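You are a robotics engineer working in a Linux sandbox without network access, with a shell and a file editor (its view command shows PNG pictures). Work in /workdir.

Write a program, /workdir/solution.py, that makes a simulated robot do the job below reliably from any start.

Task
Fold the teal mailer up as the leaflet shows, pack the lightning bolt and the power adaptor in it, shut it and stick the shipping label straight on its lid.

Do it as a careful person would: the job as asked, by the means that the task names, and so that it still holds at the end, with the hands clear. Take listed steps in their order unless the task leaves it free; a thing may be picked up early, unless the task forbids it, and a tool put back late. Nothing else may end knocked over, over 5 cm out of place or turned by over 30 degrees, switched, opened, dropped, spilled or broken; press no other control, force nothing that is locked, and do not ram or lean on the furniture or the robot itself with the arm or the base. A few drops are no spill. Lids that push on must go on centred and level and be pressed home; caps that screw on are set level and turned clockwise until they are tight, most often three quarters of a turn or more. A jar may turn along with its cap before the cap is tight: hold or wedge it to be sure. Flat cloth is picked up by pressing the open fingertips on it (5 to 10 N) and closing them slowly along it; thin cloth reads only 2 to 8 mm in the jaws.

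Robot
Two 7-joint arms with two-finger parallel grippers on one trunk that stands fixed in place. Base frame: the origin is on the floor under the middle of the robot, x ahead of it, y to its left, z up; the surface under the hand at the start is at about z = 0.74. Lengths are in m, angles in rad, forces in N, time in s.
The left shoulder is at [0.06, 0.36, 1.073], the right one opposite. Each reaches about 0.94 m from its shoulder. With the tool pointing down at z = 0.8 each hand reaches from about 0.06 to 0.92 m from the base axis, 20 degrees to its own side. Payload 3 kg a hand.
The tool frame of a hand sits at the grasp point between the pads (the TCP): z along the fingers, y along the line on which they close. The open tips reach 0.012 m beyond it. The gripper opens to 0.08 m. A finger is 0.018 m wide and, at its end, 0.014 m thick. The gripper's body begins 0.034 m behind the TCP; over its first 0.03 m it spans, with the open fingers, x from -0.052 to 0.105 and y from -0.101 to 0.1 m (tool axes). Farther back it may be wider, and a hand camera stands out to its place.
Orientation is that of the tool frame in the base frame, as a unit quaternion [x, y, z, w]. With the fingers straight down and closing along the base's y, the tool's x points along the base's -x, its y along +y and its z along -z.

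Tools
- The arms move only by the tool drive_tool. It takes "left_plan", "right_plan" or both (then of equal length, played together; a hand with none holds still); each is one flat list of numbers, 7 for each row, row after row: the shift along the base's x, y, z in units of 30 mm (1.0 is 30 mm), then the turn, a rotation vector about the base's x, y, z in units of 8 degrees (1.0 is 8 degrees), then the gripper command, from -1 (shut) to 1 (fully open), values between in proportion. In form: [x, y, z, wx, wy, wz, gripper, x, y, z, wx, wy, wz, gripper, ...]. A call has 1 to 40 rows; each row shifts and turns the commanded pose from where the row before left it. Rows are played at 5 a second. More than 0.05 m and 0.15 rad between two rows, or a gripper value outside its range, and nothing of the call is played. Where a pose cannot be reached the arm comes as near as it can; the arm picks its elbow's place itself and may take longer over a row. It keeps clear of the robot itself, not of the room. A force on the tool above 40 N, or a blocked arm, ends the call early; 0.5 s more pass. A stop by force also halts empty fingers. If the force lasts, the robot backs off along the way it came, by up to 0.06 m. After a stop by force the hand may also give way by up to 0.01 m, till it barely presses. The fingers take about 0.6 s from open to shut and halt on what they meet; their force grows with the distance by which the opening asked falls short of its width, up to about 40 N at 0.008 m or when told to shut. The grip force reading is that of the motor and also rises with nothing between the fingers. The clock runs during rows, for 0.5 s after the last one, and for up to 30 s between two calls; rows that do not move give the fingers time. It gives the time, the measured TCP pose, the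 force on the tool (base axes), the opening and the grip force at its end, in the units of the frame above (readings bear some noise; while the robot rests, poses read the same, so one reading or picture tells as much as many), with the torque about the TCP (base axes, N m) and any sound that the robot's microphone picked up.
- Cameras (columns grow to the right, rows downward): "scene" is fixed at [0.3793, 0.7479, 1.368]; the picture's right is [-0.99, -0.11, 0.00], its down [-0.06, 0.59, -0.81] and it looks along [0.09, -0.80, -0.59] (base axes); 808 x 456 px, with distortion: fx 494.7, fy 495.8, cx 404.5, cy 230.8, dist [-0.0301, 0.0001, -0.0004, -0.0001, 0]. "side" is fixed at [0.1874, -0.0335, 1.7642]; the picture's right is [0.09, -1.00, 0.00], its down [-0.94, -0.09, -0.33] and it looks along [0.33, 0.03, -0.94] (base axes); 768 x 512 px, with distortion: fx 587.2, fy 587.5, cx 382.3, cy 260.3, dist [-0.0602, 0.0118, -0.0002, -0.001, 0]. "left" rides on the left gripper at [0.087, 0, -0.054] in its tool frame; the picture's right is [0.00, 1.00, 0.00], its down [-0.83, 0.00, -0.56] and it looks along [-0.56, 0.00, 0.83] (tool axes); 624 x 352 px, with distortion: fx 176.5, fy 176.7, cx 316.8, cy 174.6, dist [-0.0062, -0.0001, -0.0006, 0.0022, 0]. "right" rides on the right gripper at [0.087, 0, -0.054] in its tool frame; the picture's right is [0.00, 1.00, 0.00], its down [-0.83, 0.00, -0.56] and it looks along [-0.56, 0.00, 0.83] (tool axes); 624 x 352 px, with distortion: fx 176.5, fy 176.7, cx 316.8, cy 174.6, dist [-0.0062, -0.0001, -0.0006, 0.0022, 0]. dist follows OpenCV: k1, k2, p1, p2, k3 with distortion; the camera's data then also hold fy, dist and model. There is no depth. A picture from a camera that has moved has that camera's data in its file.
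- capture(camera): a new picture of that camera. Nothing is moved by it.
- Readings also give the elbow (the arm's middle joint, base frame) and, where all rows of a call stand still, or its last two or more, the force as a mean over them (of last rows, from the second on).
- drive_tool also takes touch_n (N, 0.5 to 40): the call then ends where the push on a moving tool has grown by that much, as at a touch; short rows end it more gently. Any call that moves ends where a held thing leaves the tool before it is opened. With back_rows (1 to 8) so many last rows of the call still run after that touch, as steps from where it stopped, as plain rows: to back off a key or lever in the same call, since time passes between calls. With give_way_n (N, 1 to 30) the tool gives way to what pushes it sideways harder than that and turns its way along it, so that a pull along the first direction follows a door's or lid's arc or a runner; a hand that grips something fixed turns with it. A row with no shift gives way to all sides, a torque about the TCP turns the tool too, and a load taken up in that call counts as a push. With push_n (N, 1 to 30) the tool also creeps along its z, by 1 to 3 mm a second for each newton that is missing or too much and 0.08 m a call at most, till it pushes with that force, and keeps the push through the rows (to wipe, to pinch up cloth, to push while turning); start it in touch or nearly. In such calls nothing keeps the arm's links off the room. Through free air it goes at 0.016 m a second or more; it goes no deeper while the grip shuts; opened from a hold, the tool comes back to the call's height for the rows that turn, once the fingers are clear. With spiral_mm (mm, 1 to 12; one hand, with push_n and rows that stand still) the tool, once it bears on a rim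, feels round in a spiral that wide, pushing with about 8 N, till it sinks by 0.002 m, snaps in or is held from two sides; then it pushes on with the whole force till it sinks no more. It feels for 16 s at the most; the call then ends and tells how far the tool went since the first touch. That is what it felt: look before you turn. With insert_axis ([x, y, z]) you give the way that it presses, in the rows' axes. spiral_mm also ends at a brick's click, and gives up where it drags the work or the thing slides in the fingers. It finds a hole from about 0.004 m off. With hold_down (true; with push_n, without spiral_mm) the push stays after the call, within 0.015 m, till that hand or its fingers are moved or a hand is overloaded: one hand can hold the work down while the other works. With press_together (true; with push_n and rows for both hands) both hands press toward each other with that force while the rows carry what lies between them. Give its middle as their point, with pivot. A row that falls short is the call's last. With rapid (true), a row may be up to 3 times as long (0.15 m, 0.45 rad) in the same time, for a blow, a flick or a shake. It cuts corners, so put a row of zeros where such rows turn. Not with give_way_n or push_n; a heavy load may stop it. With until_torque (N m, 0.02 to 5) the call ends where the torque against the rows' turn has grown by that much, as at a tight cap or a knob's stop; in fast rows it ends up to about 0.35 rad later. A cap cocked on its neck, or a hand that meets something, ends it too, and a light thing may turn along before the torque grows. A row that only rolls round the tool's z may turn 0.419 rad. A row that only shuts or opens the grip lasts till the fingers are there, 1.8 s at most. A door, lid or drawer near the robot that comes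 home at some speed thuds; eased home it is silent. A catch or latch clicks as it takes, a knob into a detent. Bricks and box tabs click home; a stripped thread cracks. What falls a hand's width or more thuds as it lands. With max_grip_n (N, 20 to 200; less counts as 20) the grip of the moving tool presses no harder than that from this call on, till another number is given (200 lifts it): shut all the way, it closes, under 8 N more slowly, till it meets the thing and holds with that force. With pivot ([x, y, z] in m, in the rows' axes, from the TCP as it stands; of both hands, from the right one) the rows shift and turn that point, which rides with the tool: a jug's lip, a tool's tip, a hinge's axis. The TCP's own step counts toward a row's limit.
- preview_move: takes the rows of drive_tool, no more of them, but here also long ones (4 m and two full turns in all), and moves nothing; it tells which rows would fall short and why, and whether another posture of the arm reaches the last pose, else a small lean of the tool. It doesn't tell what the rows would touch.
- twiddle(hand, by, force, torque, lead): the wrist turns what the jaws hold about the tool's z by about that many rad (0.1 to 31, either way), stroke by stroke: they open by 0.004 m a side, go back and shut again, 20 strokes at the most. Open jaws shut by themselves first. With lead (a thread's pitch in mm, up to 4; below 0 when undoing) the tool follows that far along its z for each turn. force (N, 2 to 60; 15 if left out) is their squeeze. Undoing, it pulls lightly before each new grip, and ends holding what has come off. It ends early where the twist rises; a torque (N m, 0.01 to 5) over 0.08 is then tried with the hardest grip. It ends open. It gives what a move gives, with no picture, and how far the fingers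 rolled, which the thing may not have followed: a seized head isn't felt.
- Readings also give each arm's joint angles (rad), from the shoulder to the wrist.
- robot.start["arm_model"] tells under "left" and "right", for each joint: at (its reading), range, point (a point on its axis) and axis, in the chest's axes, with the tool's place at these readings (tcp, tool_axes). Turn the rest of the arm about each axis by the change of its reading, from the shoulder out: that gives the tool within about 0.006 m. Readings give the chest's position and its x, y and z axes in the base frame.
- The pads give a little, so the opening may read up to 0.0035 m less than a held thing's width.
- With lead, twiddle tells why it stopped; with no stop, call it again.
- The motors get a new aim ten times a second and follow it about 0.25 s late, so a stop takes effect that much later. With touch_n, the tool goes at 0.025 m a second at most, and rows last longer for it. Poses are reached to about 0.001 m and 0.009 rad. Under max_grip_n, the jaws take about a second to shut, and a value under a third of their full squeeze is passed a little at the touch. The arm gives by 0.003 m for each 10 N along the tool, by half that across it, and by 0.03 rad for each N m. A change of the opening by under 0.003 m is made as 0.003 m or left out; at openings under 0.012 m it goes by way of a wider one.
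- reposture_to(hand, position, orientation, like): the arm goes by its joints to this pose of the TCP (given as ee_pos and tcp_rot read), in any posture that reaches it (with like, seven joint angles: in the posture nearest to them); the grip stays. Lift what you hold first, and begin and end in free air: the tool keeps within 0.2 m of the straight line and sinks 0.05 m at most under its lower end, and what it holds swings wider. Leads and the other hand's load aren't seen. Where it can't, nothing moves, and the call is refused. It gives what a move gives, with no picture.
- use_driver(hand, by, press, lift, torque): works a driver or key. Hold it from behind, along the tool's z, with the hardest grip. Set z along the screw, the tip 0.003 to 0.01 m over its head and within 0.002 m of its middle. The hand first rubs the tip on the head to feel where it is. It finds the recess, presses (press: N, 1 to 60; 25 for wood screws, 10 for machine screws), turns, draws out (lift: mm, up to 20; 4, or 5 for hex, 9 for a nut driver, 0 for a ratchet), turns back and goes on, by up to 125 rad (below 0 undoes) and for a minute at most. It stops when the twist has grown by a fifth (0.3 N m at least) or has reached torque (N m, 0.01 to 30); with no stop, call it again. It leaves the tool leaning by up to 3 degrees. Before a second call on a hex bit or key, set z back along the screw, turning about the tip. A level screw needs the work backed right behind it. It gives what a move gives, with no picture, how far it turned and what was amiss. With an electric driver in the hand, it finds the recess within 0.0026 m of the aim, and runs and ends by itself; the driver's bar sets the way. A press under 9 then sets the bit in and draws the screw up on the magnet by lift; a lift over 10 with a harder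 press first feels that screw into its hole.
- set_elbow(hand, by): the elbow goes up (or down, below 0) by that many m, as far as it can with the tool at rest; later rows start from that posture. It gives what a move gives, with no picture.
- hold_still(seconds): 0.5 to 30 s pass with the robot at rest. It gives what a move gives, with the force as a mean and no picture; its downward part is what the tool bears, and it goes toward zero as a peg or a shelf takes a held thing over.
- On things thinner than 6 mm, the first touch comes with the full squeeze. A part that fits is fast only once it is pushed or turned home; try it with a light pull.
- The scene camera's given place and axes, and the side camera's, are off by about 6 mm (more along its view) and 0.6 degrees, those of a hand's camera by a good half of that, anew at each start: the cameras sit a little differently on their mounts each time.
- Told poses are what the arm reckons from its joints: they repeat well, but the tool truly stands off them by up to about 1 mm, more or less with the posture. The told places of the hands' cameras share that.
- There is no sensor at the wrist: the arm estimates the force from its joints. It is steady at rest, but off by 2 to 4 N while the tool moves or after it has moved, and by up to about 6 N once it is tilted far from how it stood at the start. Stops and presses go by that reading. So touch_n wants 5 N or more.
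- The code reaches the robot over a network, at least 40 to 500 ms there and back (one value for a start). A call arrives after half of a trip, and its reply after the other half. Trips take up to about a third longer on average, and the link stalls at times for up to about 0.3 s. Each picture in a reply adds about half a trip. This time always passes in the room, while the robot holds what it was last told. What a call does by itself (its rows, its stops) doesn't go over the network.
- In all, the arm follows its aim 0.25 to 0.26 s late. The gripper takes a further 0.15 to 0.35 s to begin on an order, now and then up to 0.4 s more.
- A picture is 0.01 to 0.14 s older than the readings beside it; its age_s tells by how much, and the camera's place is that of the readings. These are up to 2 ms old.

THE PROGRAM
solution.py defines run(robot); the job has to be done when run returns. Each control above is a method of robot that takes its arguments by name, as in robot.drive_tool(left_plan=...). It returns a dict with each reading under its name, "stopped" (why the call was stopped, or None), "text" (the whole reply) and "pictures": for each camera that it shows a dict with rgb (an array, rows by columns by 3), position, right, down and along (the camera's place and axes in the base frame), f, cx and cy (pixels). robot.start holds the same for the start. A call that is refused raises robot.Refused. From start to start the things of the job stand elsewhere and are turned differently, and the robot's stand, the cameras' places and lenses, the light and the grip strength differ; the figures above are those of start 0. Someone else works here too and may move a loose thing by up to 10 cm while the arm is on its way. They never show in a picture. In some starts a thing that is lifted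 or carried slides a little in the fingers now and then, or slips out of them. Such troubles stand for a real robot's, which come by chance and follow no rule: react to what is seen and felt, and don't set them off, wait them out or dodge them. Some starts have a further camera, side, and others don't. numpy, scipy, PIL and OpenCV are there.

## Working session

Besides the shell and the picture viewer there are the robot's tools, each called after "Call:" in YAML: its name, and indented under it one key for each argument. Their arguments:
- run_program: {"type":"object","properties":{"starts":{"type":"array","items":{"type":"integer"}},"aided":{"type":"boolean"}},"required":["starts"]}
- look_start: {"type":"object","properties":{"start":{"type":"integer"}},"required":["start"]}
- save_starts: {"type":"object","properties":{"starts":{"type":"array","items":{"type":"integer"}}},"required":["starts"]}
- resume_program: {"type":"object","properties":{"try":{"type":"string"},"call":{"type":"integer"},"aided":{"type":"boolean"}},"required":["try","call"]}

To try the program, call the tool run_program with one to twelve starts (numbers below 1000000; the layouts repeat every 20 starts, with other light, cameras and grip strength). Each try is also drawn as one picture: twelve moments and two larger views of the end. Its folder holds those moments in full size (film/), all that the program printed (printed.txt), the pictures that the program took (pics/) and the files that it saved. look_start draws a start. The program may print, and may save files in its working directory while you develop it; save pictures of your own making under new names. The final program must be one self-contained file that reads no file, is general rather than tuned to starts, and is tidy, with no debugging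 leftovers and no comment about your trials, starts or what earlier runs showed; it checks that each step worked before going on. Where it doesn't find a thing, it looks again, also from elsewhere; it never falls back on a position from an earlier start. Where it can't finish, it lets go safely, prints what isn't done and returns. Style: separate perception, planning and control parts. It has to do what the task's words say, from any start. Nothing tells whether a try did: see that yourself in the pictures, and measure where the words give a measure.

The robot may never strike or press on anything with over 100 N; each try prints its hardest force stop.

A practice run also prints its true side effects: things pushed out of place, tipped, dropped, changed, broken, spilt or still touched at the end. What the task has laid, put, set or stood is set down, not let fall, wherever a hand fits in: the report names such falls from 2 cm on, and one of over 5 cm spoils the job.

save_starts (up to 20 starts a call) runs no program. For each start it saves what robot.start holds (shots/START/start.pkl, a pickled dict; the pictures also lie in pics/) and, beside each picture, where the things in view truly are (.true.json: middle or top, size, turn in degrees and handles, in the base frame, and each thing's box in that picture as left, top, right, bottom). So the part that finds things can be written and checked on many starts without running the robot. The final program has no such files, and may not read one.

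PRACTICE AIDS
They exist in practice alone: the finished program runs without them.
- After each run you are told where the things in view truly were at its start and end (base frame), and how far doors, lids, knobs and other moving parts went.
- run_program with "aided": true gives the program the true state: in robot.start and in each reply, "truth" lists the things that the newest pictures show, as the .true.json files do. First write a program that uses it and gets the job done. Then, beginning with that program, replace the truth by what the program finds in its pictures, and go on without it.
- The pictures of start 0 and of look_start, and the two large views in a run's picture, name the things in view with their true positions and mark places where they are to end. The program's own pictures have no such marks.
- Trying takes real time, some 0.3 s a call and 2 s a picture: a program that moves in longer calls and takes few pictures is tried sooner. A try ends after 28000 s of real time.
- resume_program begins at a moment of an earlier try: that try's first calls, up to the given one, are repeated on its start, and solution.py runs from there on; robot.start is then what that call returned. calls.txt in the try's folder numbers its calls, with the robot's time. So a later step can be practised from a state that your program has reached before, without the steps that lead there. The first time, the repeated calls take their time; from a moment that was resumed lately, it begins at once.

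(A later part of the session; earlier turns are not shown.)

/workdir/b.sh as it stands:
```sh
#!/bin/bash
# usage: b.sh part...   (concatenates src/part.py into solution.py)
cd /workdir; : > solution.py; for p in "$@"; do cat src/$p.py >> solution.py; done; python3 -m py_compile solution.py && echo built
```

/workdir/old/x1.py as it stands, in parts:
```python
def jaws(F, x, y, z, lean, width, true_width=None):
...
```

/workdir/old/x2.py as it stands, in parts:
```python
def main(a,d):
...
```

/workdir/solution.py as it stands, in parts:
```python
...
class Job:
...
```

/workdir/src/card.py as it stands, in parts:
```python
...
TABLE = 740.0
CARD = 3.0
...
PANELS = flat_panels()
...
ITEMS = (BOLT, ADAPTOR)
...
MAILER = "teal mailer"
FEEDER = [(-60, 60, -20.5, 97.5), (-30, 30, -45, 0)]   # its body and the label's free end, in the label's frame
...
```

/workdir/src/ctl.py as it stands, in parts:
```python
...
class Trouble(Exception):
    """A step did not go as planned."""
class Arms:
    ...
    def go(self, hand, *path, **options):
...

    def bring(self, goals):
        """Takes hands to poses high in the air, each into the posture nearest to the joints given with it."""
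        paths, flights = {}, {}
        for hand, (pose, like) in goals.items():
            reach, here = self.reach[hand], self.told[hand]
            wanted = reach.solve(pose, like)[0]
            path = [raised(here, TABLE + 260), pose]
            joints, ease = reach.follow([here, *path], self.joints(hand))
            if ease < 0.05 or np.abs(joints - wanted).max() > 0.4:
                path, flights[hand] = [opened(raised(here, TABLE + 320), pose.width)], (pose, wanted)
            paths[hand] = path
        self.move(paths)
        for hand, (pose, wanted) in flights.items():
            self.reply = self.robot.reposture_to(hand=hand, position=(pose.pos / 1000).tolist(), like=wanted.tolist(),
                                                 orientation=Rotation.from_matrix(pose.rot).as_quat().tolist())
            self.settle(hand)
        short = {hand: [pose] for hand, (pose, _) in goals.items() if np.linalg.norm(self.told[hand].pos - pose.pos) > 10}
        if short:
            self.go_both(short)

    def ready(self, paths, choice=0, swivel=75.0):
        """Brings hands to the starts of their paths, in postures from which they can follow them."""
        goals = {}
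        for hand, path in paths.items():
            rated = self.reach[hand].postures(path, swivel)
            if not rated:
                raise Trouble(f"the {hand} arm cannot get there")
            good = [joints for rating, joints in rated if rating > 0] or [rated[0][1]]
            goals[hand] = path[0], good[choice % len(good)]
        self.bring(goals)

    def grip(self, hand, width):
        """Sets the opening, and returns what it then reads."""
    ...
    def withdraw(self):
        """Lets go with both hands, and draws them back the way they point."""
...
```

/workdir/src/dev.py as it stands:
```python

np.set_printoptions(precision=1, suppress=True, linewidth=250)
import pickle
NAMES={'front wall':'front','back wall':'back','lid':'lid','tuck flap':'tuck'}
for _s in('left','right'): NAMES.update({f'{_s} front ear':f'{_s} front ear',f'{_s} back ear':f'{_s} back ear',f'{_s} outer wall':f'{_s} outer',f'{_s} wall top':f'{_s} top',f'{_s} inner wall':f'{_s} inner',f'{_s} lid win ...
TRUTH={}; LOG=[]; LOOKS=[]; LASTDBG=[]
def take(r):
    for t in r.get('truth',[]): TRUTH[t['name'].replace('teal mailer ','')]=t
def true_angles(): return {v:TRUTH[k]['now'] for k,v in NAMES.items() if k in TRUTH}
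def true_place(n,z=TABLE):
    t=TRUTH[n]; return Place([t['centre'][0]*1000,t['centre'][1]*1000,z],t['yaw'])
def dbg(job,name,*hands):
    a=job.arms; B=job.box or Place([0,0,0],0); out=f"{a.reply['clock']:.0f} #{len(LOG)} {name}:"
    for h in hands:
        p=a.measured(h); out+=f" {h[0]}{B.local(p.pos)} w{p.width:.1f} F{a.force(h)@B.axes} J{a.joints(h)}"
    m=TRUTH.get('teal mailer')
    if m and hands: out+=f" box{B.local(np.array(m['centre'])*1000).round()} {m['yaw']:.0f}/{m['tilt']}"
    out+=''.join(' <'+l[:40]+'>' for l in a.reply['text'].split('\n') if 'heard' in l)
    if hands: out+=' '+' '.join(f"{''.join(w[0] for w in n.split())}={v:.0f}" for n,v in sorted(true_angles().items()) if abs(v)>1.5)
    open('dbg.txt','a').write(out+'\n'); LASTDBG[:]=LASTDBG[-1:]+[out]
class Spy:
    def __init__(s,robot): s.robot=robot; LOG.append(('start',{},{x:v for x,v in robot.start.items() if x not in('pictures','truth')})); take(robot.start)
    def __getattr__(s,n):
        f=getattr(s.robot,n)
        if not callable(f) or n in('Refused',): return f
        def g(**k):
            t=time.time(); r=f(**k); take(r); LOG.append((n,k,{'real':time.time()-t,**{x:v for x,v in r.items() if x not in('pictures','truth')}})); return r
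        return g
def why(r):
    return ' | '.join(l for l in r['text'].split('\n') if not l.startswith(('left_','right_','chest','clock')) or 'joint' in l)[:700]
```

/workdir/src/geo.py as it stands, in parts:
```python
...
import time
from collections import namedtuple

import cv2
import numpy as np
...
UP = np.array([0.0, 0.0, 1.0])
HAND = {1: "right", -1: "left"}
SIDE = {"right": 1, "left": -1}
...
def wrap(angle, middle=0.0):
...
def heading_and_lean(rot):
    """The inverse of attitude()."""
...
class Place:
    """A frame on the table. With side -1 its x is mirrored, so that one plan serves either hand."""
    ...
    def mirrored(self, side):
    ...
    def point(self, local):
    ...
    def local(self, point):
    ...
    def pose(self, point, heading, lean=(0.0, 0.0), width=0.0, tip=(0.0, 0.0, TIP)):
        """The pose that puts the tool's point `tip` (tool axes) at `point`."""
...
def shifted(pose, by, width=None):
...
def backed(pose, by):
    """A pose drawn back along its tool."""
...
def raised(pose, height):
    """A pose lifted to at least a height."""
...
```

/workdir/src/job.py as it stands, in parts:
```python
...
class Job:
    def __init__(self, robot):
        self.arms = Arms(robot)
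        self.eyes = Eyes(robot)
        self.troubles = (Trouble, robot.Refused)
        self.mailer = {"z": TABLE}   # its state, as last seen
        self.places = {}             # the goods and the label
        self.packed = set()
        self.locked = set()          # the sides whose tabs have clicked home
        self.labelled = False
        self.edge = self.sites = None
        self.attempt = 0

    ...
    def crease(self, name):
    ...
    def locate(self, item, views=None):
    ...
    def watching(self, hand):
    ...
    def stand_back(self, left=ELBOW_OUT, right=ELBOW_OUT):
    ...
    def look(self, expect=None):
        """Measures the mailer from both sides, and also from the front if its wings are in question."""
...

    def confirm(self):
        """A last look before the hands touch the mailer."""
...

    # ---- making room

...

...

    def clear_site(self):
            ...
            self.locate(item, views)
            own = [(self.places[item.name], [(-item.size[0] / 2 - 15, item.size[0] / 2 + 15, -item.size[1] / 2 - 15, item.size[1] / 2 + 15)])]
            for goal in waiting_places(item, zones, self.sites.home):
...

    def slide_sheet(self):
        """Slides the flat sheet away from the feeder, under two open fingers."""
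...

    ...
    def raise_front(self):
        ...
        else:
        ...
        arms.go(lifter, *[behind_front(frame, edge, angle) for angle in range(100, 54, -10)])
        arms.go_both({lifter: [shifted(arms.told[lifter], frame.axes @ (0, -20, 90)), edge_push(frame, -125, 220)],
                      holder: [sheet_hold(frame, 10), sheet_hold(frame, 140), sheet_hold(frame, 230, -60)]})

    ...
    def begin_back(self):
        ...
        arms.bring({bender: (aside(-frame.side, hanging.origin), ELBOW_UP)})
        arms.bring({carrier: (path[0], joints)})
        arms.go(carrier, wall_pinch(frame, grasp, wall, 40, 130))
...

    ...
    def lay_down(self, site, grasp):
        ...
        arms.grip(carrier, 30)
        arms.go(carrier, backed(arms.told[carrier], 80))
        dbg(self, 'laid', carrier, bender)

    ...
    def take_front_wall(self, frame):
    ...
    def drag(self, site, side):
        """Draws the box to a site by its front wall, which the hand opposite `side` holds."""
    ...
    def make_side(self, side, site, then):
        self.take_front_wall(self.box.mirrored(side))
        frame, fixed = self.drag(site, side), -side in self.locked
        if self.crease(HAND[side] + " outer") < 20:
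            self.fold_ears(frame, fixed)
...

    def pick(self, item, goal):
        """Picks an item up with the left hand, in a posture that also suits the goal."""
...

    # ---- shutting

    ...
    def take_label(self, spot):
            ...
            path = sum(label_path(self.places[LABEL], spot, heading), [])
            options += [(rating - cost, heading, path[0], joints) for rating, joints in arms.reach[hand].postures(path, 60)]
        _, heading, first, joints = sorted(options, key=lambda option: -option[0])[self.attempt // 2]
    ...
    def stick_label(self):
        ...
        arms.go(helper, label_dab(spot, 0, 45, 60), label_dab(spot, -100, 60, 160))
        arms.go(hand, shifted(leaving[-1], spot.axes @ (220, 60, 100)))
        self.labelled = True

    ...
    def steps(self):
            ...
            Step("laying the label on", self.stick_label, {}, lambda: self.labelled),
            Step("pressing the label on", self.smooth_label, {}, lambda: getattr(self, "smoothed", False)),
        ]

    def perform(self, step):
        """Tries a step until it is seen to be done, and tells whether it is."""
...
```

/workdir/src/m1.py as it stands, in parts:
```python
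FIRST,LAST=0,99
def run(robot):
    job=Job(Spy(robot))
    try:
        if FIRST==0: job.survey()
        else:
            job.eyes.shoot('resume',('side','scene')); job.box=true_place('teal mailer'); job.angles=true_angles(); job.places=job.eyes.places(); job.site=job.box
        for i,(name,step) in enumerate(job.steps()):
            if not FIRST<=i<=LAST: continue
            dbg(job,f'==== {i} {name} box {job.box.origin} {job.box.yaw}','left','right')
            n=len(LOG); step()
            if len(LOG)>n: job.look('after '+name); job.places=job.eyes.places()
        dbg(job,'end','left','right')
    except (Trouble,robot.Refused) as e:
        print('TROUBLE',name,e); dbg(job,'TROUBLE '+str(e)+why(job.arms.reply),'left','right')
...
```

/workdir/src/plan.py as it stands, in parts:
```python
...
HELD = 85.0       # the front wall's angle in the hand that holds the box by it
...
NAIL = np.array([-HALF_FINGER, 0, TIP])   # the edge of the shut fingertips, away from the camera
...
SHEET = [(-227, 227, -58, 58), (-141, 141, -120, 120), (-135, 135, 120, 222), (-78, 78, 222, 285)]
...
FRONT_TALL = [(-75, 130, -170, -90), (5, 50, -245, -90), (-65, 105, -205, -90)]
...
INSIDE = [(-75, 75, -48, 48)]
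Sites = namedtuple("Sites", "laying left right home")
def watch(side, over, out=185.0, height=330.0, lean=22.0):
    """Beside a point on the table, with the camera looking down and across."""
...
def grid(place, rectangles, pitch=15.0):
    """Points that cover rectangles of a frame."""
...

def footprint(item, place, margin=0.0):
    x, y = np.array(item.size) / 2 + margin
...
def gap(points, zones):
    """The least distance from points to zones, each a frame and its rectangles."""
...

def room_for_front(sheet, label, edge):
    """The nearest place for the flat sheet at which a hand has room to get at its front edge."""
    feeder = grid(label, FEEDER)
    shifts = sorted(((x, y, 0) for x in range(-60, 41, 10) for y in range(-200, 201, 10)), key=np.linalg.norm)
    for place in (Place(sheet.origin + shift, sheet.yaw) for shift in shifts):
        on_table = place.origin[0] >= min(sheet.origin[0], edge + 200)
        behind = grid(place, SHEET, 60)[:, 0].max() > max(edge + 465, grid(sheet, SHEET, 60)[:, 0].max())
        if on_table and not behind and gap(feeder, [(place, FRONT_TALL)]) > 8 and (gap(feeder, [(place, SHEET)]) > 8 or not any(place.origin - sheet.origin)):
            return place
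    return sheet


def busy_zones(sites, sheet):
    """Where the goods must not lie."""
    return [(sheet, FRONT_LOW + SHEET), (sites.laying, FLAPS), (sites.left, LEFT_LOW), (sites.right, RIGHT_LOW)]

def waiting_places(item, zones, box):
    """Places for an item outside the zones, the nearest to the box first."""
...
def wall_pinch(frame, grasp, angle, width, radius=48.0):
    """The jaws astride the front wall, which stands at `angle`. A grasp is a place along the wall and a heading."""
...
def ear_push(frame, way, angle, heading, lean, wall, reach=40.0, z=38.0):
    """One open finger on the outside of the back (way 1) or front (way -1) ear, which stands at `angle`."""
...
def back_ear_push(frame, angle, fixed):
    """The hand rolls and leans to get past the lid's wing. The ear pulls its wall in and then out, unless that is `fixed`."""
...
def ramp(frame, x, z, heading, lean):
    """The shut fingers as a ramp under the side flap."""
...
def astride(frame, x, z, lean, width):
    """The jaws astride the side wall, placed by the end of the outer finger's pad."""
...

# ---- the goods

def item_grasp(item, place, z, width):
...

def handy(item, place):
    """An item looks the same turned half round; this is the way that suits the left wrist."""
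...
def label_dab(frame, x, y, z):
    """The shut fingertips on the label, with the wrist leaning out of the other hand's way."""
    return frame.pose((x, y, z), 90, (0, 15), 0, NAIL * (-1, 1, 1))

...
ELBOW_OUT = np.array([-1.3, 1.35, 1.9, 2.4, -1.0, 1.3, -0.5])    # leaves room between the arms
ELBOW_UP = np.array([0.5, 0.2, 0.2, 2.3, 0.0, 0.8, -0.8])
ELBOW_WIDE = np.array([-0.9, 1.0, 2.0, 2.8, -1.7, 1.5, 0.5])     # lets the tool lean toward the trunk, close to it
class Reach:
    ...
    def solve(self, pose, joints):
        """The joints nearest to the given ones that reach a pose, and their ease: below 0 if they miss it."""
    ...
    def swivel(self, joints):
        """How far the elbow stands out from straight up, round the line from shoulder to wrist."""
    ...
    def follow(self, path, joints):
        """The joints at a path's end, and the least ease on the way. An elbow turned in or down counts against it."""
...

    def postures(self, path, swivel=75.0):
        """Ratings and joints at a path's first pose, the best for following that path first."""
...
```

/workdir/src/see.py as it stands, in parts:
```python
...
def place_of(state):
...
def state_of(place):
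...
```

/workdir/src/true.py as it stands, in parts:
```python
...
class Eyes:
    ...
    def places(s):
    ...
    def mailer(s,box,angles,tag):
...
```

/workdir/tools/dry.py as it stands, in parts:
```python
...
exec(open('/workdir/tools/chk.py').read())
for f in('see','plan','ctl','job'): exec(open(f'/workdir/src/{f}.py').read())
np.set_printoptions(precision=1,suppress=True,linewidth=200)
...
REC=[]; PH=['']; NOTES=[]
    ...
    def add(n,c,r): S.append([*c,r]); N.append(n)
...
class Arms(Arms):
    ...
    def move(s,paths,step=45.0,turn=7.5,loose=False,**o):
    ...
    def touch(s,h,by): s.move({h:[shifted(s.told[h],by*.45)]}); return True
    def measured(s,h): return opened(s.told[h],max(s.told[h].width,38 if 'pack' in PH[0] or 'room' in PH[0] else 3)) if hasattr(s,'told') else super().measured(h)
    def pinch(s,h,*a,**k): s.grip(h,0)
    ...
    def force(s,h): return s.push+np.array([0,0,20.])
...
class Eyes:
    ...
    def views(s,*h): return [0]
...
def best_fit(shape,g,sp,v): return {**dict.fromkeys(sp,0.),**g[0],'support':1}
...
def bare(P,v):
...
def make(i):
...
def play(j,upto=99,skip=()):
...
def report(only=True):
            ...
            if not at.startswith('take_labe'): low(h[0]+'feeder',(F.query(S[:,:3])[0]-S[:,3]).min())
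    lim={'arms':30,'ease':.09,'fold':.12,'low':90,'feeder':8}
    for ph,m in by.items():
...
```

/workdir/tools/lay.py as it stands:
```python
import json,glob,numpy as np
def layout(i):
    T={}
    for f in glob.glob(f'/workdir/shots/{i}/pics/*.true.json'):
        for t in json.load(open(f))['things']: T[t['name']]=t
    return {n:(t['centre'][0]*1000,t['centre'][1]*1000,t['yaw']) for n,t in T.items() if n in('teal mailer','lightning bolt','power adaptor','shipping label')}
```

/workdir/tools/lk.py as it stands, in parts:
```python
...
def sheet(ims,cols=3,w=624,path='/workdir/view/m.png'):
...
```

```bash
cd /workdir; cat > /tmp/ed.py <<'E'
import re
def sub(f,a,b,n=1):
    p=f'/workdir/src/{f}.py'; s=open(p).read()
    assert s.count(a)>=1,(f,a); assert n==0 or s.count(a)==n,(f,a,s.count(a))
    open(p,'w').write(s.replace(a,b))
def cut(f,a,b,new):
    p=f'/workdir/src/{f}.py'; s=open(p).read(); assert s.count(a)==1,(f,a,s.count(a)); i=s.index(a); j=s.index(b,i) if b else len(s)
    open(p,'w').write(s[:i]+new+s[j:])
E
cp /tmp/ed.py tools/ed.py; cat > /tmp/e.py <<'E'
exec(open('/workdir/tools/ed.py').read())
sub('plan','return frame.pose((x, y, z), 90, (0, 15), 0, NAIL * (-1, 1, 1))','return frame.pose((x, y, z), 90, (0, 24), 0, NAIL * (-1, 1, 1))')
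sub('plan','''def handy(item, place):''','''def over_item(item, place, z, width):
    """Higher up, the hand keeps farther ahead of things near its shoulder, or the elbow would fold shut."""
    return shifted(item_grasp(item, place, z, width), (max(0, 400 - place.origin[0]) * max(0, z - 40) / 90, 0, 0))


def handy(item, place):''')
sub('plan','''# ---- the goods
''','''def side_extremes(frame, fixed):
    """The poses of a side's making that ask the most of the arm."""
    return [*(ear_push(frame, -1, angle, 0, (0, 0), HELD) for angle in (-18, 146)),
            *(back_ear_push(frame, angle, fixed) for angle in (0, 30, 70, 150)),
            ramp(frame, 190, 48, 0, 35), ramp(frame, 97, 99, -90, 30), astride(frame, 133, 38, 35, 60), astride(frame, 97, 24.5, 0, 15)]


# ---- the goods
''')
cut('plan','    def postures(self','', '''    def postures(self, path, present, swivel=75.0):
        """Ratings and joints at a path's first pose, the best for following that path first."""
        scattered = np.random.default_rng(0).uniform(self.low, self.high, (60, 7)) * (0.8, 0.8, 0.8, 0, 0.8, 0.6, 0.8)
        rated = []
        for seed in (present, ELBOW_OUT, ELBOW_UP, ELBOW_WIDE, *(scattered + (0, 0, 0, 2.3, 0, 0, 0))):
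            joints, ease = self.solve(path[0], seed)
            if ease > 0.05 and all(np.abs(joints - other).max() > 0.25 for _, other in rated):
                rating = min(self.follow(path, joints)[1], 0.2) - 0.001 * abs(self.swivel(joints) - swivel)
                rated.append((rating + 0.03 * (seed is present), joints))
        return sorted(rated, key=lambda pair: -pair[0])
''')
cut('plan','def room_for_front','def busy_zones','''def room_for_front(sheet, label, edge):
    """The nearest place for the flat sheet at which a hand has room to get at its front edge."""
    def rearmost(place):
        return grid(place, SHEET, 60)[:, 0].max()

    feeder = grid(label, FEEDER)
    for shift in sorted(((x, y, 0) for x in range(-60, 41, 10) for y in range(-200, 201, 10)), key=np.linalg.norm):
        place = Place(sheet.origin + shift, sheet.yaw)
        on_table = place.origin[0] >= min(sheet.origin[0], edge + 200) and rearmost(place) <= max(edge + 465, rearmost(sheet))
        if on_table and gap(feeder, [(place, FRONT_TALL + SHEET * any(shift))]) > 8:
            return place
    return sheet


''')
sub('ctl','def bring(self, goals):','def bring(self, goals, slack=0.4):')
sub('ctl','np.abs(joints - wanted).max() > 0.4','np.abs(joints - wanted).max() > slack')
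sub('ctl','rated = self.reach[hand].postures(path, swivel)','rated = self.reach[hand].postures(path, self.joints(hand), swivel)')
sub('ctl','''good[choice % len(good)]
        self.bring(goals)''','''good[choice % len(good)]
        self.bring(goals, 0.15)''')
sub('job','arms.reach[hand].postures(path, 60)]','arms.reach[hand].postures(path, arms.joints(hand), 60)]')
sub('job','''        self.labelled = False
''','''        self.labelled = self.smoothed = False
''')
sub('job','lambda: getattr(self, "smoothed", False)','lambda: self.smoothed')
cut('job','    def confirm(self):','    # ---- making room','''    def has_moved(self, *hands):
        """A quick look at the mailer from where the hands are, which takes note if it is elsewhere."""
        fit = best_fit(SHAPES[MAILER], [self.mailer], ON_TABLE, self.eyes.views(*hands))
        dbg(self, 'confirm', est=(MAILER, fit))
        moved = np.linalg.norm(self.box.local(place_of(fit).origin)) > 12
        if moved:
            self.mailer = fit
        return moved

    def confirm(self):
        """A last look before the hands touch the mailer."""
        if self.has_moved():
            raise Trouble("the mailer has moved")

''')
cut('job','''            own = [(self.places''','    def slide_sheet','''            own = [(self.places[item.name], [outskirts(item, 15)])]
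            for goal in waiting_places(item, zones, self.sites.home):
                points = footprint(item, goal, 30)
                if all(gap(point[None], own) == 0 for point in points[~bare(points, views)]):
                    break
            else:
                raise Trouble(f"there is no room for the {item.name}")
            dbg(self, f'{item.name} to {goal.origin} {goal.yaw}')
            goal = handy(item, goal)
            with self.carrying(item, goal):
                self.put_down(item, goal)

''')
cut('plan','def footprint','def gap','''def outskirts(item, margin):
    x, y = np.array(item.size) / 2 + margin
    return -x, x, -y, y


def footprint(item, place, margin=0.0):
    return grid(place, [outskirts(item, margin)], 10.0)


''')
sub('job','''        arms.go(carrier, backed(arms.told[carrier], 80))
''','''        arms.go(carrier, backed(arms.told[carrier], 60), wall_pinch(site, grasp, 88, 30, 220))
''')
sub('job','''        self.take_front_wall(self.box.mirrored(side))
        frame, fixed = self.drag(site, side), -side in self.locked
''','''        worker, fixed = HAND[side], -side in self.locked
        path = [self.watching(worker), watch(side, site.origin, 230), *side_extremes(site.mirrored(side), fixed)]
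        self.arms.ready({worker: path}, self.attempt // 2, 85)
        self.take_front_wall(self.box.mirrored(side))
        frame = self.drag(site, side)
''')
sub('job','if self.crease(HAND[side] + " outer") < 20:','if self.crease(worker + " outer") < 20:')
cut('job','    def pick(self, item, goal):','    # ---- shutting','''    def holds(self, item):
        return abs(self.arms.measured("left").width - item.width) < 6

    def pick(self, item, goal):
        """Picks an item up with the left hand, in a posture that also suits the goal."""
        arms, hand = self.arms, "left"
        place = handy(item, self.places[item.name])
        arms.ready({hand: [watch(-1, self.sites.home.origin), over_item(item, place, 160, 70), item_grasp(item, place, 6, 70),
                           over_item(item, goal, 130, 0), item_grasp(item, goal, 6, 0)]}, self.attempt // 2)
        arms.go(hand, over_item(item, place, 160, 70))
        for height in (110, 40, 40, 40):
            arms.go(hand, over_item(item, place, height, 70))
            fit = best_fit(SHAPES[item.name], [state_of(place)], ON_TABLE, self.eyes.views(hand))
            dbg(self, f'hover {height}', est=(item.name, fit))
            if fit["support"] < SEEN:
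                raise Trouble(f"the {item.name} is not where it was")
            shift = np.linalg.norm(place_of(fit).origin - place.origin)
            self.places[item.name] = place = handy(item, place_of(fit))
            if height == 40 and shift < 6:
                break
        arms.go(hand, item_grasp(item, place, 40, 70), 15.0, item_grasp(item, place, item.grip_z, 70))
        arms.grip(hand, 0)
        dbg(self, 'gripped', hand)
        if not self.holds(item):
            raise Trouble(f"the {item.name} is not between the jaws")

    @contextmanager
    def carrying(self, item, goal):
        """Picks an item up, and sets it back down if what follows goes wrong."""
        self.pick(item, goal)
        place = self.places[item.name]
        try:
            self.arms.go("left", 20.0, item_grasp(item, place, 40, 0), 45.0, over_item(item, place, 130, 0))
            yield
        except self.troubles:
            if self.holds(item) and self.arms.told["left"].width == 0:
                self.arms.move({"left": [raised(self.arms.told["left"], TABLE + 140)]})
                self.put_down(item, place)
            raise

    def release(self, item, place, height):
        """Lowers the held item until the fingertips are at a height or it stands, and lets go."""
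        arms, hand = self.arms, "left"
        arms.go(hand, item_grasp(item, place, height + 16, 0), step=12)
        arms.move({hand: [item_grasp(item, place, height, 0)]}, step=4, touch_n=7)
        dbg(self, 'low', hand)
        arms.grip(hand, item.width + 7)
        arms.go(hand, over_item(item, place, 80, item.width + 7), step=20)

    def put_down(self, item, place):
        self.arms.go("left", over_item(item, place, 130, 0), item_grasp(item, place, 40, 0))
        self.release(item, place, item.grip_z + 0.5)
        self.places[item.name] = place

    def slid(self, item, place):
        """How far the held item has slid from `place`, where it would be had it stayed put in the jaws."""
        fit = best_fit(SHAPES[item.name], [state_of(place)], {"x": 8.0, "y": 8.0, "z": 4.0, "yaw": 3.0}, self.eyes.views("left"))
        dbg(self, f'held {place_of(fit).origin - place.origin}', 'left', est=(item.name, fit))
        if not self.holds(item):
            raise Trouble(f"the {item.name} has slipped out")
        return place_of(fit).origin - place.origin if fit["support"] > 0.4 else np.zeros(3)

    def spot(self, item):
        return Place(self.box.point((*item.spot, 0)), self.box.yaw + item.turn)

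    def inside(self, place):
        return gap(place.origin[None], [(self.box, INSIDE)]) == 0

    def pack(self, item):
        arms, hand = self.arms, "left"

        def above(x, y, z, width=0):
            return shifted(item_grasp(item, self.spot(item), z, width), self.box.axes @ (x, y, 0))

        self.locate(item)
        if not self.inside(self.places[item.name]):
            self.stand_back()
            with self.carrying(item, self.spot(item)):
                arms.go(hand, above(-230, -70, 130))
                self.has_moved("right")
                arms.go(hand, above(0, -50, 130), 20.0, above(0, -25, 90), above(0, 0, 85))
                spot = self.spot(item)
                slid = self.slid(item, Place(spot.origin + (85 - item.grip_z) * UP, spot.yaw))
                goal = Place(spot.origin - (*slid[:2], 0), spot.yaw)
                arms.go(hand, item_grasp(item, goal, 80, 0))
                self.release(item, goal, 24.5)
            arms.go(hand, above(0, -25, 110, 70))
            fit = best_fit(SHAPES[item.name], [{**state_of(spot), "z": TABLE + CARD}], ON_TABLE, self.eyes.views(hand))
            dbg(self, 'packed', hand, est=(item.name, fit))
            arms.go(hand, above(0, -50, 130, 70), above(-230, -70, 130, 70))
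            if fit["support"] < 0.3 or not self.inside(place_of(fit)):
                raise Trouble(f"the {item.name} is not seen in the box")
        self.packed.add(item)

''')
sub('geo','from collections import namedtuple\n','from collections import namedtuple\nfrom contextlib import contextmanager\n')
sub('job','''        arms.go(hand, shifted(leaving[-1], spot.axes @ (220, 60, 100)))
''','''        arms.go(hand, spot.pose((170, -40, 150), heading, (0, -15)))
''')
cut('job','    def perform(self, step):','','''    def guarded(self, name, act):
        """Tells whether an action ran through. If it did not, the hands let go."""
        try:
            act()
            return True
        except self.troubles as trouble:
            print(f"Trouble in {name}: {trouble}")
            dbg(self, f'TROUBLE {trouble}', 'left', 'right')
            self.arms.withdraw()
            return False

    def perform(self, step):
        """Tries a step until it is seen to be done, and tells whether it is."""
        for self.attempt in range(ATTEMPTS):
            if step.done():
                return True
            dbg(self, f'==== {step.name} {self.attempt}')
            self.guarded(step.name, step.act)
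            if step.expect is not None and not any(self.guarded("looking", lambda: self.look(step.expect)) for _ in range(2)):
                return False
        return step.done()
''')
open('/workdir/src/main.py','w').write('''

def run(robot):
    job = Job(robot)
    steps = job.steps()
    while steps and job.perform(steps[0]):
        steps.pop(0)
    if steps:
        job.guarded("standing clear", job.overview)
        print("Not done: " + "; ".join(step.name for step in steps) + ".")
    else:
        print("The mailer is folded, packed, shut and labelled.")
''')
open('/workdir/src/dev.py','w').write('''

np.set_printoptions(precision=1, suppress=True, linewidth=250)
import pickle, time, traceback
NAMES={'front wall':'front','back wall':'back','lid':'lid','tuck flap':'tuck'}
for _s in('left','right'): NAMES.update({f'{_s} front ear':f'{_s} front ear',f'{_s} back ear':f'{_s} back ear',f'{_s} outer wall':f'{_s} outer',f'{_s} wall top':f'{_s} top',f'{_s} inner wall':f'{_s} inner',f'{_s} lid wing':f'{_s} wing'})
TRUTH={}; LOG=[]; FITS=[]
def take(r):
    for t in r.get('truth',[]): TRUTH[t['name'].replace('teal mailer ','')]=t
def true_angles(): return {v:TRUTH[k]['now'] for k,v in NAMES.items() if k in TRUTH}
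def short(A): return ' '.join(f"{''.join(w[0] for w in n.split())}={v:.0f}" for n,v in sorted(A.items()) if abs(v)>1.5 and n in PANELS and not(n.endswith(('top','inner','outer','ear')) and abs(v-90)<4))
def dbg(job,name,*hands,est=None):
    a=job.arms; B=job.box if 'yaw' in job.mailer else Place([0,0,0],0); out=f"{a.reply['clock']:.0f} #{len(LOG)} {name}:"
    for h in hands:
        p=a.measured(h); out+=f" {h[0]}{B.local(p.pos)} w{p.width:.1f} F{a.force(h)@B.axes} J{a.joints(h)}"
    m=TRUTH.get('teal mailer')
    if m and hands and not est: out+=f" box{B.local(np.array(m['centre'])*1000).round()} {m['yaw']:.0f}/{m['tilt']}"
    out+=''.join(' <'+l[:40]+'>' for l in a.reply['text'].split('\\n') if 'heard' in l)
    if est:
        n,s=est; t=TRUTH.get(n); FITS.append((len(LOG),name,n,dict(s),dict(TRUTH))); out+=f" sup {s['support']:.2f}"
        if 'yaw' in s:
            out+=f" at({s['x']:.0f},{s['y']:.0f},{s['yaw']:.0f})"
            if t:
                d=wrap(s['yaw']-t['yaw']); d=d if n==MAILER else (d+90)%180-90
                out+=f" err({s['x']-t['centre'][0]*1000:.1f},{s['y']-t['centre'][1]*1000:.1f},{d:.1f})"
            if n==MAILER: out+=' EST '+short(s)+' TRUE'
    if hands and not est or est and est[0]==MAILER: out+=' '+short(true_angles())
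    open('dbg.txt','a').write(out+'\\n')
    if name.startswith('===='): STATES.append((len(LOG)-1,name,{k:v for k,v in vars(job).items() if k not in('arms','eyes','troubles')},job.eyes.mounts)); STATES[-1]=pickle.dumps(plain(STATES[-1]))
STATES=[]
def plain(x):
    if isinstance(x,Place): return ('Place',list(map(float,x.origin)),x.yaw)
    if isinstance(x,Item): return x.name
    if isinstance(x,dict): return {k:plain(v) for k,v in x.items()}
    if isinstance(x,(list,tuple,set,np.ndarray)): return [plain(v) for v in x]
    return round(float(x),3) if isinstance(x,(float,np.floating)) else x
class Spy:
    def __init__(s,robot): s.robot=robot; LOG.append(('start',{},{x:v for x,v in robot.start.items() if x not in('pictures','truth')})); take(robot.start)
    def __getattr__(s,n):
        f=getattr(s.robot,n)
        if not callable(f) or n in('Refused',): return f
        def g(**k):
            t=time.time(); r=f(**k); take(r); LOG.append((n,k,{'real':time.time()-t,**{x:v for x,v in r.items() if x not in('pictures','truth')}})); return r
        return g
def restore(job,S):
    _,_,V,M=S; P=lambda p:Place(p[1],p[2])
    job.mailer=V['mailer']; job.places={k:P(p) for k,p in V['places'].items()}; job.packed={i for i in ITEMS if i.name in V['packed']}; job.locked=set(V['locked'])
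    job.labelled=V['labelled']; job.edge=V['edge']; job.sites=Sites(*map(P,V['sites']))
    for h in SIDE: job.eyes.mounts[h][:]=M[h]
def run(robot):
    job=Job(Spy(robot))
    try:
        steps=job.steps()
        if RESUME: restore(job,RESUME); steps=steps[[s.name for s in steps].index(RESUME[1][5:-2]):]
        for step in steps[:COUNT]:
            if not job.perform(step): print('NOT DONE',step.name); dbg(job,'NOT DONE '+step.name); break
        dbg(job,'end','left','right')
    except Exception: print(traceback.format_exc()); dbg(job,'CRASH '+traceback.format_exc())
    finally:
        pickle.dump(LOG,open('log.pkl','wb')); pickle.dump((FITS,STATES,job.eyes.mounts),open('fits.pkl','wb'))
''')
open('/workdir/src/m1.py','w').write('RESUME=None; COUNT=99\n')
E
python3 /tmp/e.py; rm src/true.py; sed -i "s/'pack' in PH\[0\] or 'room' in PH\[0\] else 3/'pack' in PH[0] or 'room' in PH[0] else 3/" tools/dry.py
cat > tools/d.py <<'E'
exec(open('/workdir/tools/dry.py').read())
for i in map(int,sys.argv[1:]):
    t=time.time(); j=make(i); play(j); print(i,f'{time.time()-t:.0f}s','flies',sum(n.startswith('fly') for n in NOTES),'rows',len(REC)); report()
E
sed -i "s/'low':90/'low':78/" tools/dry.py
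cat > dry.sh <<'E'
cd /workdir; python3 tools/d.py 0 1 2 3 4 5 6 7 8 9 > /tmp/d1.txt 2>&1 & python3 tools/d.py 10 11 12 13 14 15 16 17 18 19 > /tmp/d2.txt 2>&1; wait; cat /tmp/d1.txt /tmp/d2.txt | cut -c1-200
E
bash dry.sh
```

```text
0 9s flies 7 rows 2203
  laying the label on: rfold=0.11@take_labe:617 arms=13@stick_lab:642 cam-palm
1 8s flies 6 rows 2111
  laying the label on: arms=13@stick_lab:642 cam-palm
2 10s flies 7 rows 2230
  making room: lfold=0.12@carrying:451
  laying the label on: rease=0.07@take_labe:624 J5:0.06 rfold=0.12@take_labe:617 arms=13@stick_lab:642 cam-palm
3 8s flies 7 rows 2081
  laying the label on: arms=13@stick_lab:642 cam-palm
4 9s flies 6 rows 2137
  laying the label on: arms=13@stick_lab:642 cam-palm
5 8s flies 6 rows 2101
  laying the label on: arms=13@stick_lab:642 cam-palm
6 8s flies 7 rows 2119
  laying the label on: arms=13@stick_lab:642 cam-palm
7 9s flies 7 rows 2175
  laying the label on: arms=13@stick_lab:642 cam-palm
8 9s flies 7 rows 2163
  laying the label on: arms=13@stick_lab:642 cam-palm
9 8s flies 7 rows 2110
  raising the back wall: lease=-0.55@stand_bac:77 J5:0.00 lfold=0.09@begin_bac:242
  laying the label on: arms=13@stick_lab:642 cam-palm
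10 8s flies 11 rows 2114
  raising the back wall: rease=-0.54@stand_bac:77 J5:0.00 rfold=0.11@begin_bac:241
  packing the lightning bolt: lease=0.04@pick:430 J4:0.00 lfold=0.01@pick:430
  laying the label on: rfold=0.09@take_labe:617 arms=13@stick_lab:642 cam-palm
11 9s flies 6 rows 2080
  laying the label on: arms=13@stick_lab:642 cam-palm
12 9s flies 6 rows 2187
  laying the label on: arms=13@stick_lab:642 cam-palm
13 11s flies 11 rows 2168
  raising the front wall: rease=0.05@raise_fro:208 J4:0.03 rfold=0.04@raise_fro:208
  raising the back wall: lease=0.06@begin_bac:247 J4:0.40
  laying the label on: arms=13@stick_lab:642 cam-palm
14 8s flies 9 rows 2172
  raising the front wall: rfold=0.09@raise_fro:196
  laying the label on: arms=13@stick_lab:642 cam-palm
15 8s flies 7 rows 2092
  making room: lease=0.06@pick:439 J2:0.08
  laying the label on: arms=13@stick_lab:642 cam-palm
16 9s flies 7 rows 2075
  raising the back wall: rease=-0.58@stand_bac:77 J5:0.00
  laying the label on: arms=13@stick_lab:642 cam-palm
17 8s flies 7 rows 2185
  making room: lfold=0.07@carrying:451
  laying the label on: rfold=0.07@take_labe:617 arms=13@stick_lab:642 cam-palm
18 8s flies 6 rows 2084
  laying the label on: arms=13@stick_lab:642 cam-palm
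19 8s flies 6 rows 2114
  raising the front wall: rfeeder=7@bite:178
  laying the label on: arms=13@stick_lab:642 cam-palm
```

```bash
cd /workdir; cat > /tmp/e.py <<'E'
exec(open('/workdir/tools/dry.py').read())
def show(i,ph,ats,h,st=1):
    j=make(i); play(j)
    for k,(p,at,q,told,ease) in enumerate(REC):
        if p.startswith(ph) and at.startswith(ats) and h in ease and k%st==0: hl=heading_and_lean(told[h].rot); print(i,at,told[h].pos.round(),round(hl[0]),hl[1].round(),q[h],f'{ease[h]:.2f}')
show(16,'raising the back',('stand_bac',),'right')
show(13,'raising the front',('raise_fro:208',),'right')
show(10,'packing the li',('pick:430',),'left',2)
E
python3 /tmp/e.py | cut -c1-150
```

```text
16 stand_bac:77 [411. -50. 994.] -90 [-2. -0.] [-1.9 -0.4  2.5  1.8 -2.9 -0.6  2.1] -0.40
16 stand_bac:77 [ 411.  -50. 1027.] -90 [-2. -0.] [-1.8 -0.4  2.4  1.7 -2.9 -0.6  2.1] -0.49
16 stand_bac:77 [ 411.  -50. 1060.] -90 [-2. -0.] [-1.7 -0.3  2.3  1.7 -2.9 -0.6  2.1] -0.58
13 raise_fro:208 [ 228. -102.  800.] -166 [-0. -0.] [ 1.5  0.1 -0.4  3.   0.3  0.1  0.5] 0.07
13 raise_fro:208 [ 216. -105.  801.] -166 [-0. -0.] [ 1.5  0.1 -0.4  3.   0.3  0.1  0.6] 0.05
10 pick:430 [404. 347. 887.] 120 [-3.  5.] [-1.9  1.4  1.6  2.8 -1.5  1.4 -0.1] 0.41
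10 pick:430 [356. 347. 839.] 120 [-3.  5.] [-2.   1.4  1.4  2.9 -1.7  1.3 -0.2] 0.21
10 pick:430 [309. 347. 792.] 120 [-3.  5.] [-2.1  1.3  1.2  3.  -1.9  1.2 -0.2] 0.04
```

```bash
cd /workdir; cat > /tmp/s.py <<'E'
exec(open('/workdir/tools/dry.py').read())
def show(i,ph,ats,h,st=1,again=True):
    if again: j=make(i); play(j)
    for k,(p,at,q,told,ease) in enumerate(REC):
        if p.startswith(ph) and at.startswith(ats) and h in ease and k%st==0: hl=heading_and_lean(told[h].rot); print(i,at,told[h].pos.round(),round(hl[0]),hl[1].round(),q[h],f'{ease[h]:.2f}')
E
cat > /tmp/e.py <<'E'
exec(open('/tmp/s.py').read())
show(16,'raising the back',('lay_down',),'right',2)
show(19,'raising the back',('lay_down',),'right',4)
E
python3 /tmp/e.py | cut -c1-150; cp /tmp/s.py tools/s.py
```

```text
16 lay_down:274 [ 374.  -43. 1019.] -90 [-38.  -0.] [-1.3  0.6  2.3  2.7 -1.4  1.   0.3] 0.46
16 lay_down:274 [383. -47. 985.] -90 [-37.  -0.] [-1.3  0.5  2.2  2.7 -1.4  0.9  0.3] 0.41
16 lay_down:274 [391. -50. 951.] -90 [-35.  -0.] [-1.2  0.3  2.   2.6 -1.4  0.7  0.4] 0.33
16 lay_down:274 [391. -50. 911.] -90 [-35.  -0.] [-1.1  0.1  1.9  2.6 -1.5  0.5  0.5] 0.21
16 lay_down:274 [391. -50. 871.] -90 [-35.  -0.] [-1.1 -0.3  1.9  2.6 -1.5  0.2  0.7] 0.16
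16 lay_down:274 [391. -50. 831.] -90 [-35.  -0.] [-1.2 -0.5  2.   2.5 -1.7 -0.   1.1] 0.08
16 lay_down:274 [391. -50. 806.] -90 [-35.  -0.] [-1.4 -0.6  2.2  2.4 -1.9  0.   1.3] 0.12
16 lay_down:274 [398. -50. 793.] -90 [-26.  -0.] [-1.4 -0.7  2.1  2.3 -1.8 -0.2  1.2] 0.08
16 lay_down:277 [401. -50. 787.] -90 [-22.  -0.] [-1.5 -0.8  2.1  2.3 -1.8 -0.4  1.2] 0.10
16 lay_down:278 [389. -50. 815.] -90 [-22.  -0.] [-1.3 -0.8  2.   2.3 -1.9 -0.5  1.3] 0.12
16 lay_down:278 [389. -50. 882.] -90 [-15.  -0.] [-1.4 -0.7  2.   2.1 -2.4 -0.6  1.7] -0.05
16 lay_down:278 [411. -50. 961.] -90 [-2. -0.] [-1.9 -0.4  2.5  1.8 -2.9 -0.6  2.1] -0.33
19 lay_down:274 [ 378.  -45. 1002.] -90 [-38.  -0.] [-1.   0.8  2.   2.7 -1.5  1.2  0.3] 0.46
19 lay_down:274 [391. -50. 931.] -90 [-35.  -0.] [-0.9  0.7  1.7  2.6 -1.7  1.1  0.4] 0.41
19 lay_down:274 [391. -50. 851.] -90 [-35.  -0.] [-0.6  0.7  1.4  2.6 -1.9  1.   0.6] 0.41
19 lay_down:274 [394. -50. 800.] -90 [-31.  -0.] [-0.5  0.8  1.2  2.5 -2.   1.   0.6] 0.46
19 lay_down:277 [401. -50. 787.] -90 [-22.  -0.] [-0.5  0.9  1.2  2.5 -1.9  1.   0.5] 0.45
19 lay_down:278 [400. -50. 922.] -90 [-9. -0.] [-0.9  0.8  1.6  2.5 -1.2  1.   0. ] 0.48
```

```bash
cd /workdir; cat > /tmp/e.py <<'E'
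exec(open('/workdir/tools/ed.py').read())
sub('job','arms.bring({carrier: (path[0], joints)})','arms.bring({carrier: (path[0], joints)}, 0.1)')
sub('job','frame.axes @ (0, -20, 90)), edge_push','frame.axes @ (0, -10, 90)), edge_push')
sub('plan','max(0, z - 40) / 90, 0, 0))','max(0, z - 30) / 90, 0, 0))')
sub('job','''over_item(item, place, 160, 70), item_grasp(item, place, 6, 70),
''','''over_item(item, place, 160, 70), item_grasp(item, place, 30, 70),
''')
sub('job','arms.go(hand, item_grasp(item, place, 40, 70), 15.0, item_grasp(item, place, item.grip_z, 70))','arms.go(hand, over_item(item, place, 40, 70), 15.0, item_grasp(item, place, 30, 70), item_grasp(item, place, item.grip_z, 70))')
sub('job','20.0, item_grasp(item, place, 40, 0), 45.0','20.0, item_grasp(item, place, 30, 0), 45.0')
sub('job','over_item(item, place, 130, 0), item_grasp(item, place, 40, 0))','over_item(item, place, 130, 0), item_grasp(item, place, 30, 0))')
sub('job','arms.go(hand, over_item(item, place, 80, item.width + 7), step=20)','arms.go(hand, item_grasp(item, place, 30, item.width + 7), over_item(item, place, 80, item.width + 7), step=20)')
E
python3 /tmp/e.py; sed -i "s/'arms':30/'arms':12/" tools/dry.py; bash dry.sh | grep -B1 '^ ' | grep -v '^--'; ./b.sh geo card see plan ctl job dev m1
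```

```text
0 9s flies 8 rows 2192
  laying the label on: rfold=0.11@take_labe:617
2 9s flies 8 rows 2221
  laying the label on: rease=0.07@take_labe:624 J5:0.06 rfold=0.12@take_labe:617
9 8s flies 7 rows 2112
  raising the back wall: lfold=0.07@begin_bac:242
10 8s flies 14 rows 2104
  packing the lightning bolt: lease=0.07@pack:508 J4:0.37 lfold=0.07@carrying:451
  laying the label on: rfold=0.09@take_labe:617
13 9s flies 11 rows 2175
  raising the front wall: rease=0.05@raise_fro:208 J4:0.03 rfold=0.04@raise_fro:208
  raising the back wall: lease=0.06@begin_bac:247 J4:0.40
14 7s flies 9 rows 2178
  raising the front wall: rfold=0.09@raise_fro:196
15 8s flies 7 rows 2093
  making room: lease=0.05@pick:439 J2:0.07
17 9s flies 7 rows 2185
  making room: lfold=0.08@pick:439
  laying the label on: rfold=0.07@take_labe:617
19 8s flies 7 rows 2106
  raising the front wall: rfeeder=7@bite:178
built
```

```bash
cd /workdir; echo 'RESUME=None; COUNT=3' > src/m1.py; ./b.sh geo card see plan ctl job dev m1
```

```text
built
```

Call:
run_program:
  starts: [2]
  aided: true

```text
start 2: the program ran to its end; ended at 197 s after 124 calls; force stops 5, the hardest at 40 N; side effects: none; picture: runs/070_start2/film.png
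truly, at the start (base frame, m): teal mailer middle [0.487, -0.149, 0.741], turned 17.0 degrees; lightning bolt middle [0.503, 0.276, 0.748], turned 108.0 degrees; teal mailer inside top [0.486, -0.145, 0.743], turned 17.0 degrees; power adaptor middle [0.32, 0.276, 0.751], turned -129.0 degrees; shipping label middle [0.508, -0.395, 0.815], turned -90.0 degrees; teal mailer left front ear middle [0.402, -0.266, 0.741], turned to -0.0 degrees (shut 90.0, open 0.0); teal mailer front wall middle [0.513, -0.233, 0.741], turned to 0.0 degrees (shut 90.0, open 0.0); label feeder middle [0.546, -0.395, 0.777], turned -90.0 degrees; teal mailer left outer wall middle [0.367, -0.186, 0.741], turned to -0.0 degrees (shut 90.0, open 0.0); teal mailer left wall top middle [0.334, -0.196, 0.741], turned to 0.0 degrees (shut 90.0, open 0.0); teal mailer left inner wall middle [0.301, -0.206, 0.741], turned to 0.0 degrees (shut 90.0, open 0.0); teal mailer right front ear middle [0.622, -0.198, 0.741], turned to -0.0 degrees (shut 90.0, open 0.0); teal mailer left back ear middle [0.352, -0.1, 0.741], turned to 0.0 degrees (shut 90.0, open 0.0); teal mailer back wall middle [0.461, -0.065, 0.741], turned to -0.0 degrees (shut 90.0, open 0.0); teal mailer right outer wall middle [0.607, -0.113, 0.741], turned to -0.0 degrees (shut 90.0, open 0.0); teal mailer right lid wing middle [0.537, 0.049, 0.741], turned to 0.0 degrees (shut 90.0, open 0.0)
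truly, at the end (base frame, m): teal mailer middle [0.488, -0.134, 0.741], turned 17.0 degrees; lightning bolt middle [0.659, 0.32, 0.748], turned 90.0 degrees; teal mailer inside top [0.487, -0.13, 0.743], turned 17.0 degrees; power adaptor middle [0.677, 0.22, 0.751], turned 0.0 degrees; shipping label middle [0.508, -0.395, 0.815], turned -90.0 degrees; label feeder middle [0.546, -0.395, 0.777], turned -90.0 degrees; teal mailer right lid wing middle [0.537, 0.064, 0.742], turned to 0.0 degrees (shut 90.0, open 0.0); teal mailer lid middle [0.437, 0.033, 0.742], turned to -0.0 degrees (shut 90.0, open 0.0); teal mailer tuck flap middle [0.412, 0.112, 0.741], turned to 0.0 degrees (shut 90.0, open 0.0); teal mailer back wall middle [0.462, -0.05, 0.742], turned to 0.0 degrees (shut 90.0, open 0.0); teal mailer front wall middle [0.514, -0.218, 0.742], turned to 0.1 degrees (shut 90.0, open 0.0); teal mailer right back ear middle [0.572, -0.018, 0.742], turned to 0.1 degrees (shut 90.0, open 0.0); teal mailer left front ear middle [0.403, -0.251, 0.742], turned to 0.0 degrees (shut 90.0, open 0.0); teal mailer left lid wing middle [0.336, 0.002, 0.742], turned to 0.0 degrees (shut 90.0, open 0.0); teal mailer right outer wall middle [0.607, -0.098, 0.742], turned to 0.0 degrees (shut 90.0, open 0.0); teal mailer left outer wall middle [0.368, -0.171, 0.742], turned to 0.0 degrees (shut 90.0, open 0.0)
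truly, parts that move: teal mailer left front ear turns from 90 (shut) to 0 (open) degrees: -0 at the start, -0 to -0 on the way, 0 at the end; teal mailer front wall turns from 90 (shut) to 0 (open) degrees: 0 at the start, 0 to 0.1 on the way, 0.1 at the end; teal mailer left outer wall turns from 90 (shut) to 0 (open) degrees: -0 at the start, -0 to -0 on the way, 0 at the end; teal mailer left wall top turns from 90 (shut) to 0 (open) degrees: 0 at the start, 0 to 0 on the way, -0 at the end; teal mailer left inner wall turns from 90 (shut) to 0 (open) degrees: 0 at the start, 0 to 0 on the way, 0 at the end; teal mailer right front ear turns from 90 (shut) to 0 (open) degrees: -0 at the start, -0 to -0 on the way, 0 at the end; teal mailer left back ear turns from 90 (shut) to 0 (open) degrees: 0 at the start, 0 to 0 on the way, 0 at the end; teal mailer back wall turns from 90 (shut) to 0 (open) degrees: -0 at the start, -0 to -0 on the way, 0 at the end
Trouble in sliding the sheet clear: stopped in row 2 (right hand): the force on the tool passed its limit at 40 N (the readings are from after the stop)
Trouble in sliding the sheet clear: stopped in row 4 (right hand): the force on the tool passed its limit at 40 N (the readings are from after the stop)
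Trouble in sliding the sheet clear: stopped in row 4 (right hand): the force on the tool passed its limit at 40 N (the readings are from after the stop)
Trouble in sliding the sheet clear: stopped in row 3 (right hand): the force on the tool passed its limit at 40 N (the readings are from after the stop)
Trouble in sliding the sheet clear: stopped in row 2 (right hand): the force on the tool passed its limit at 40 N (the readings are from after the stop)
NOT DONE sliding the sheet clear
```

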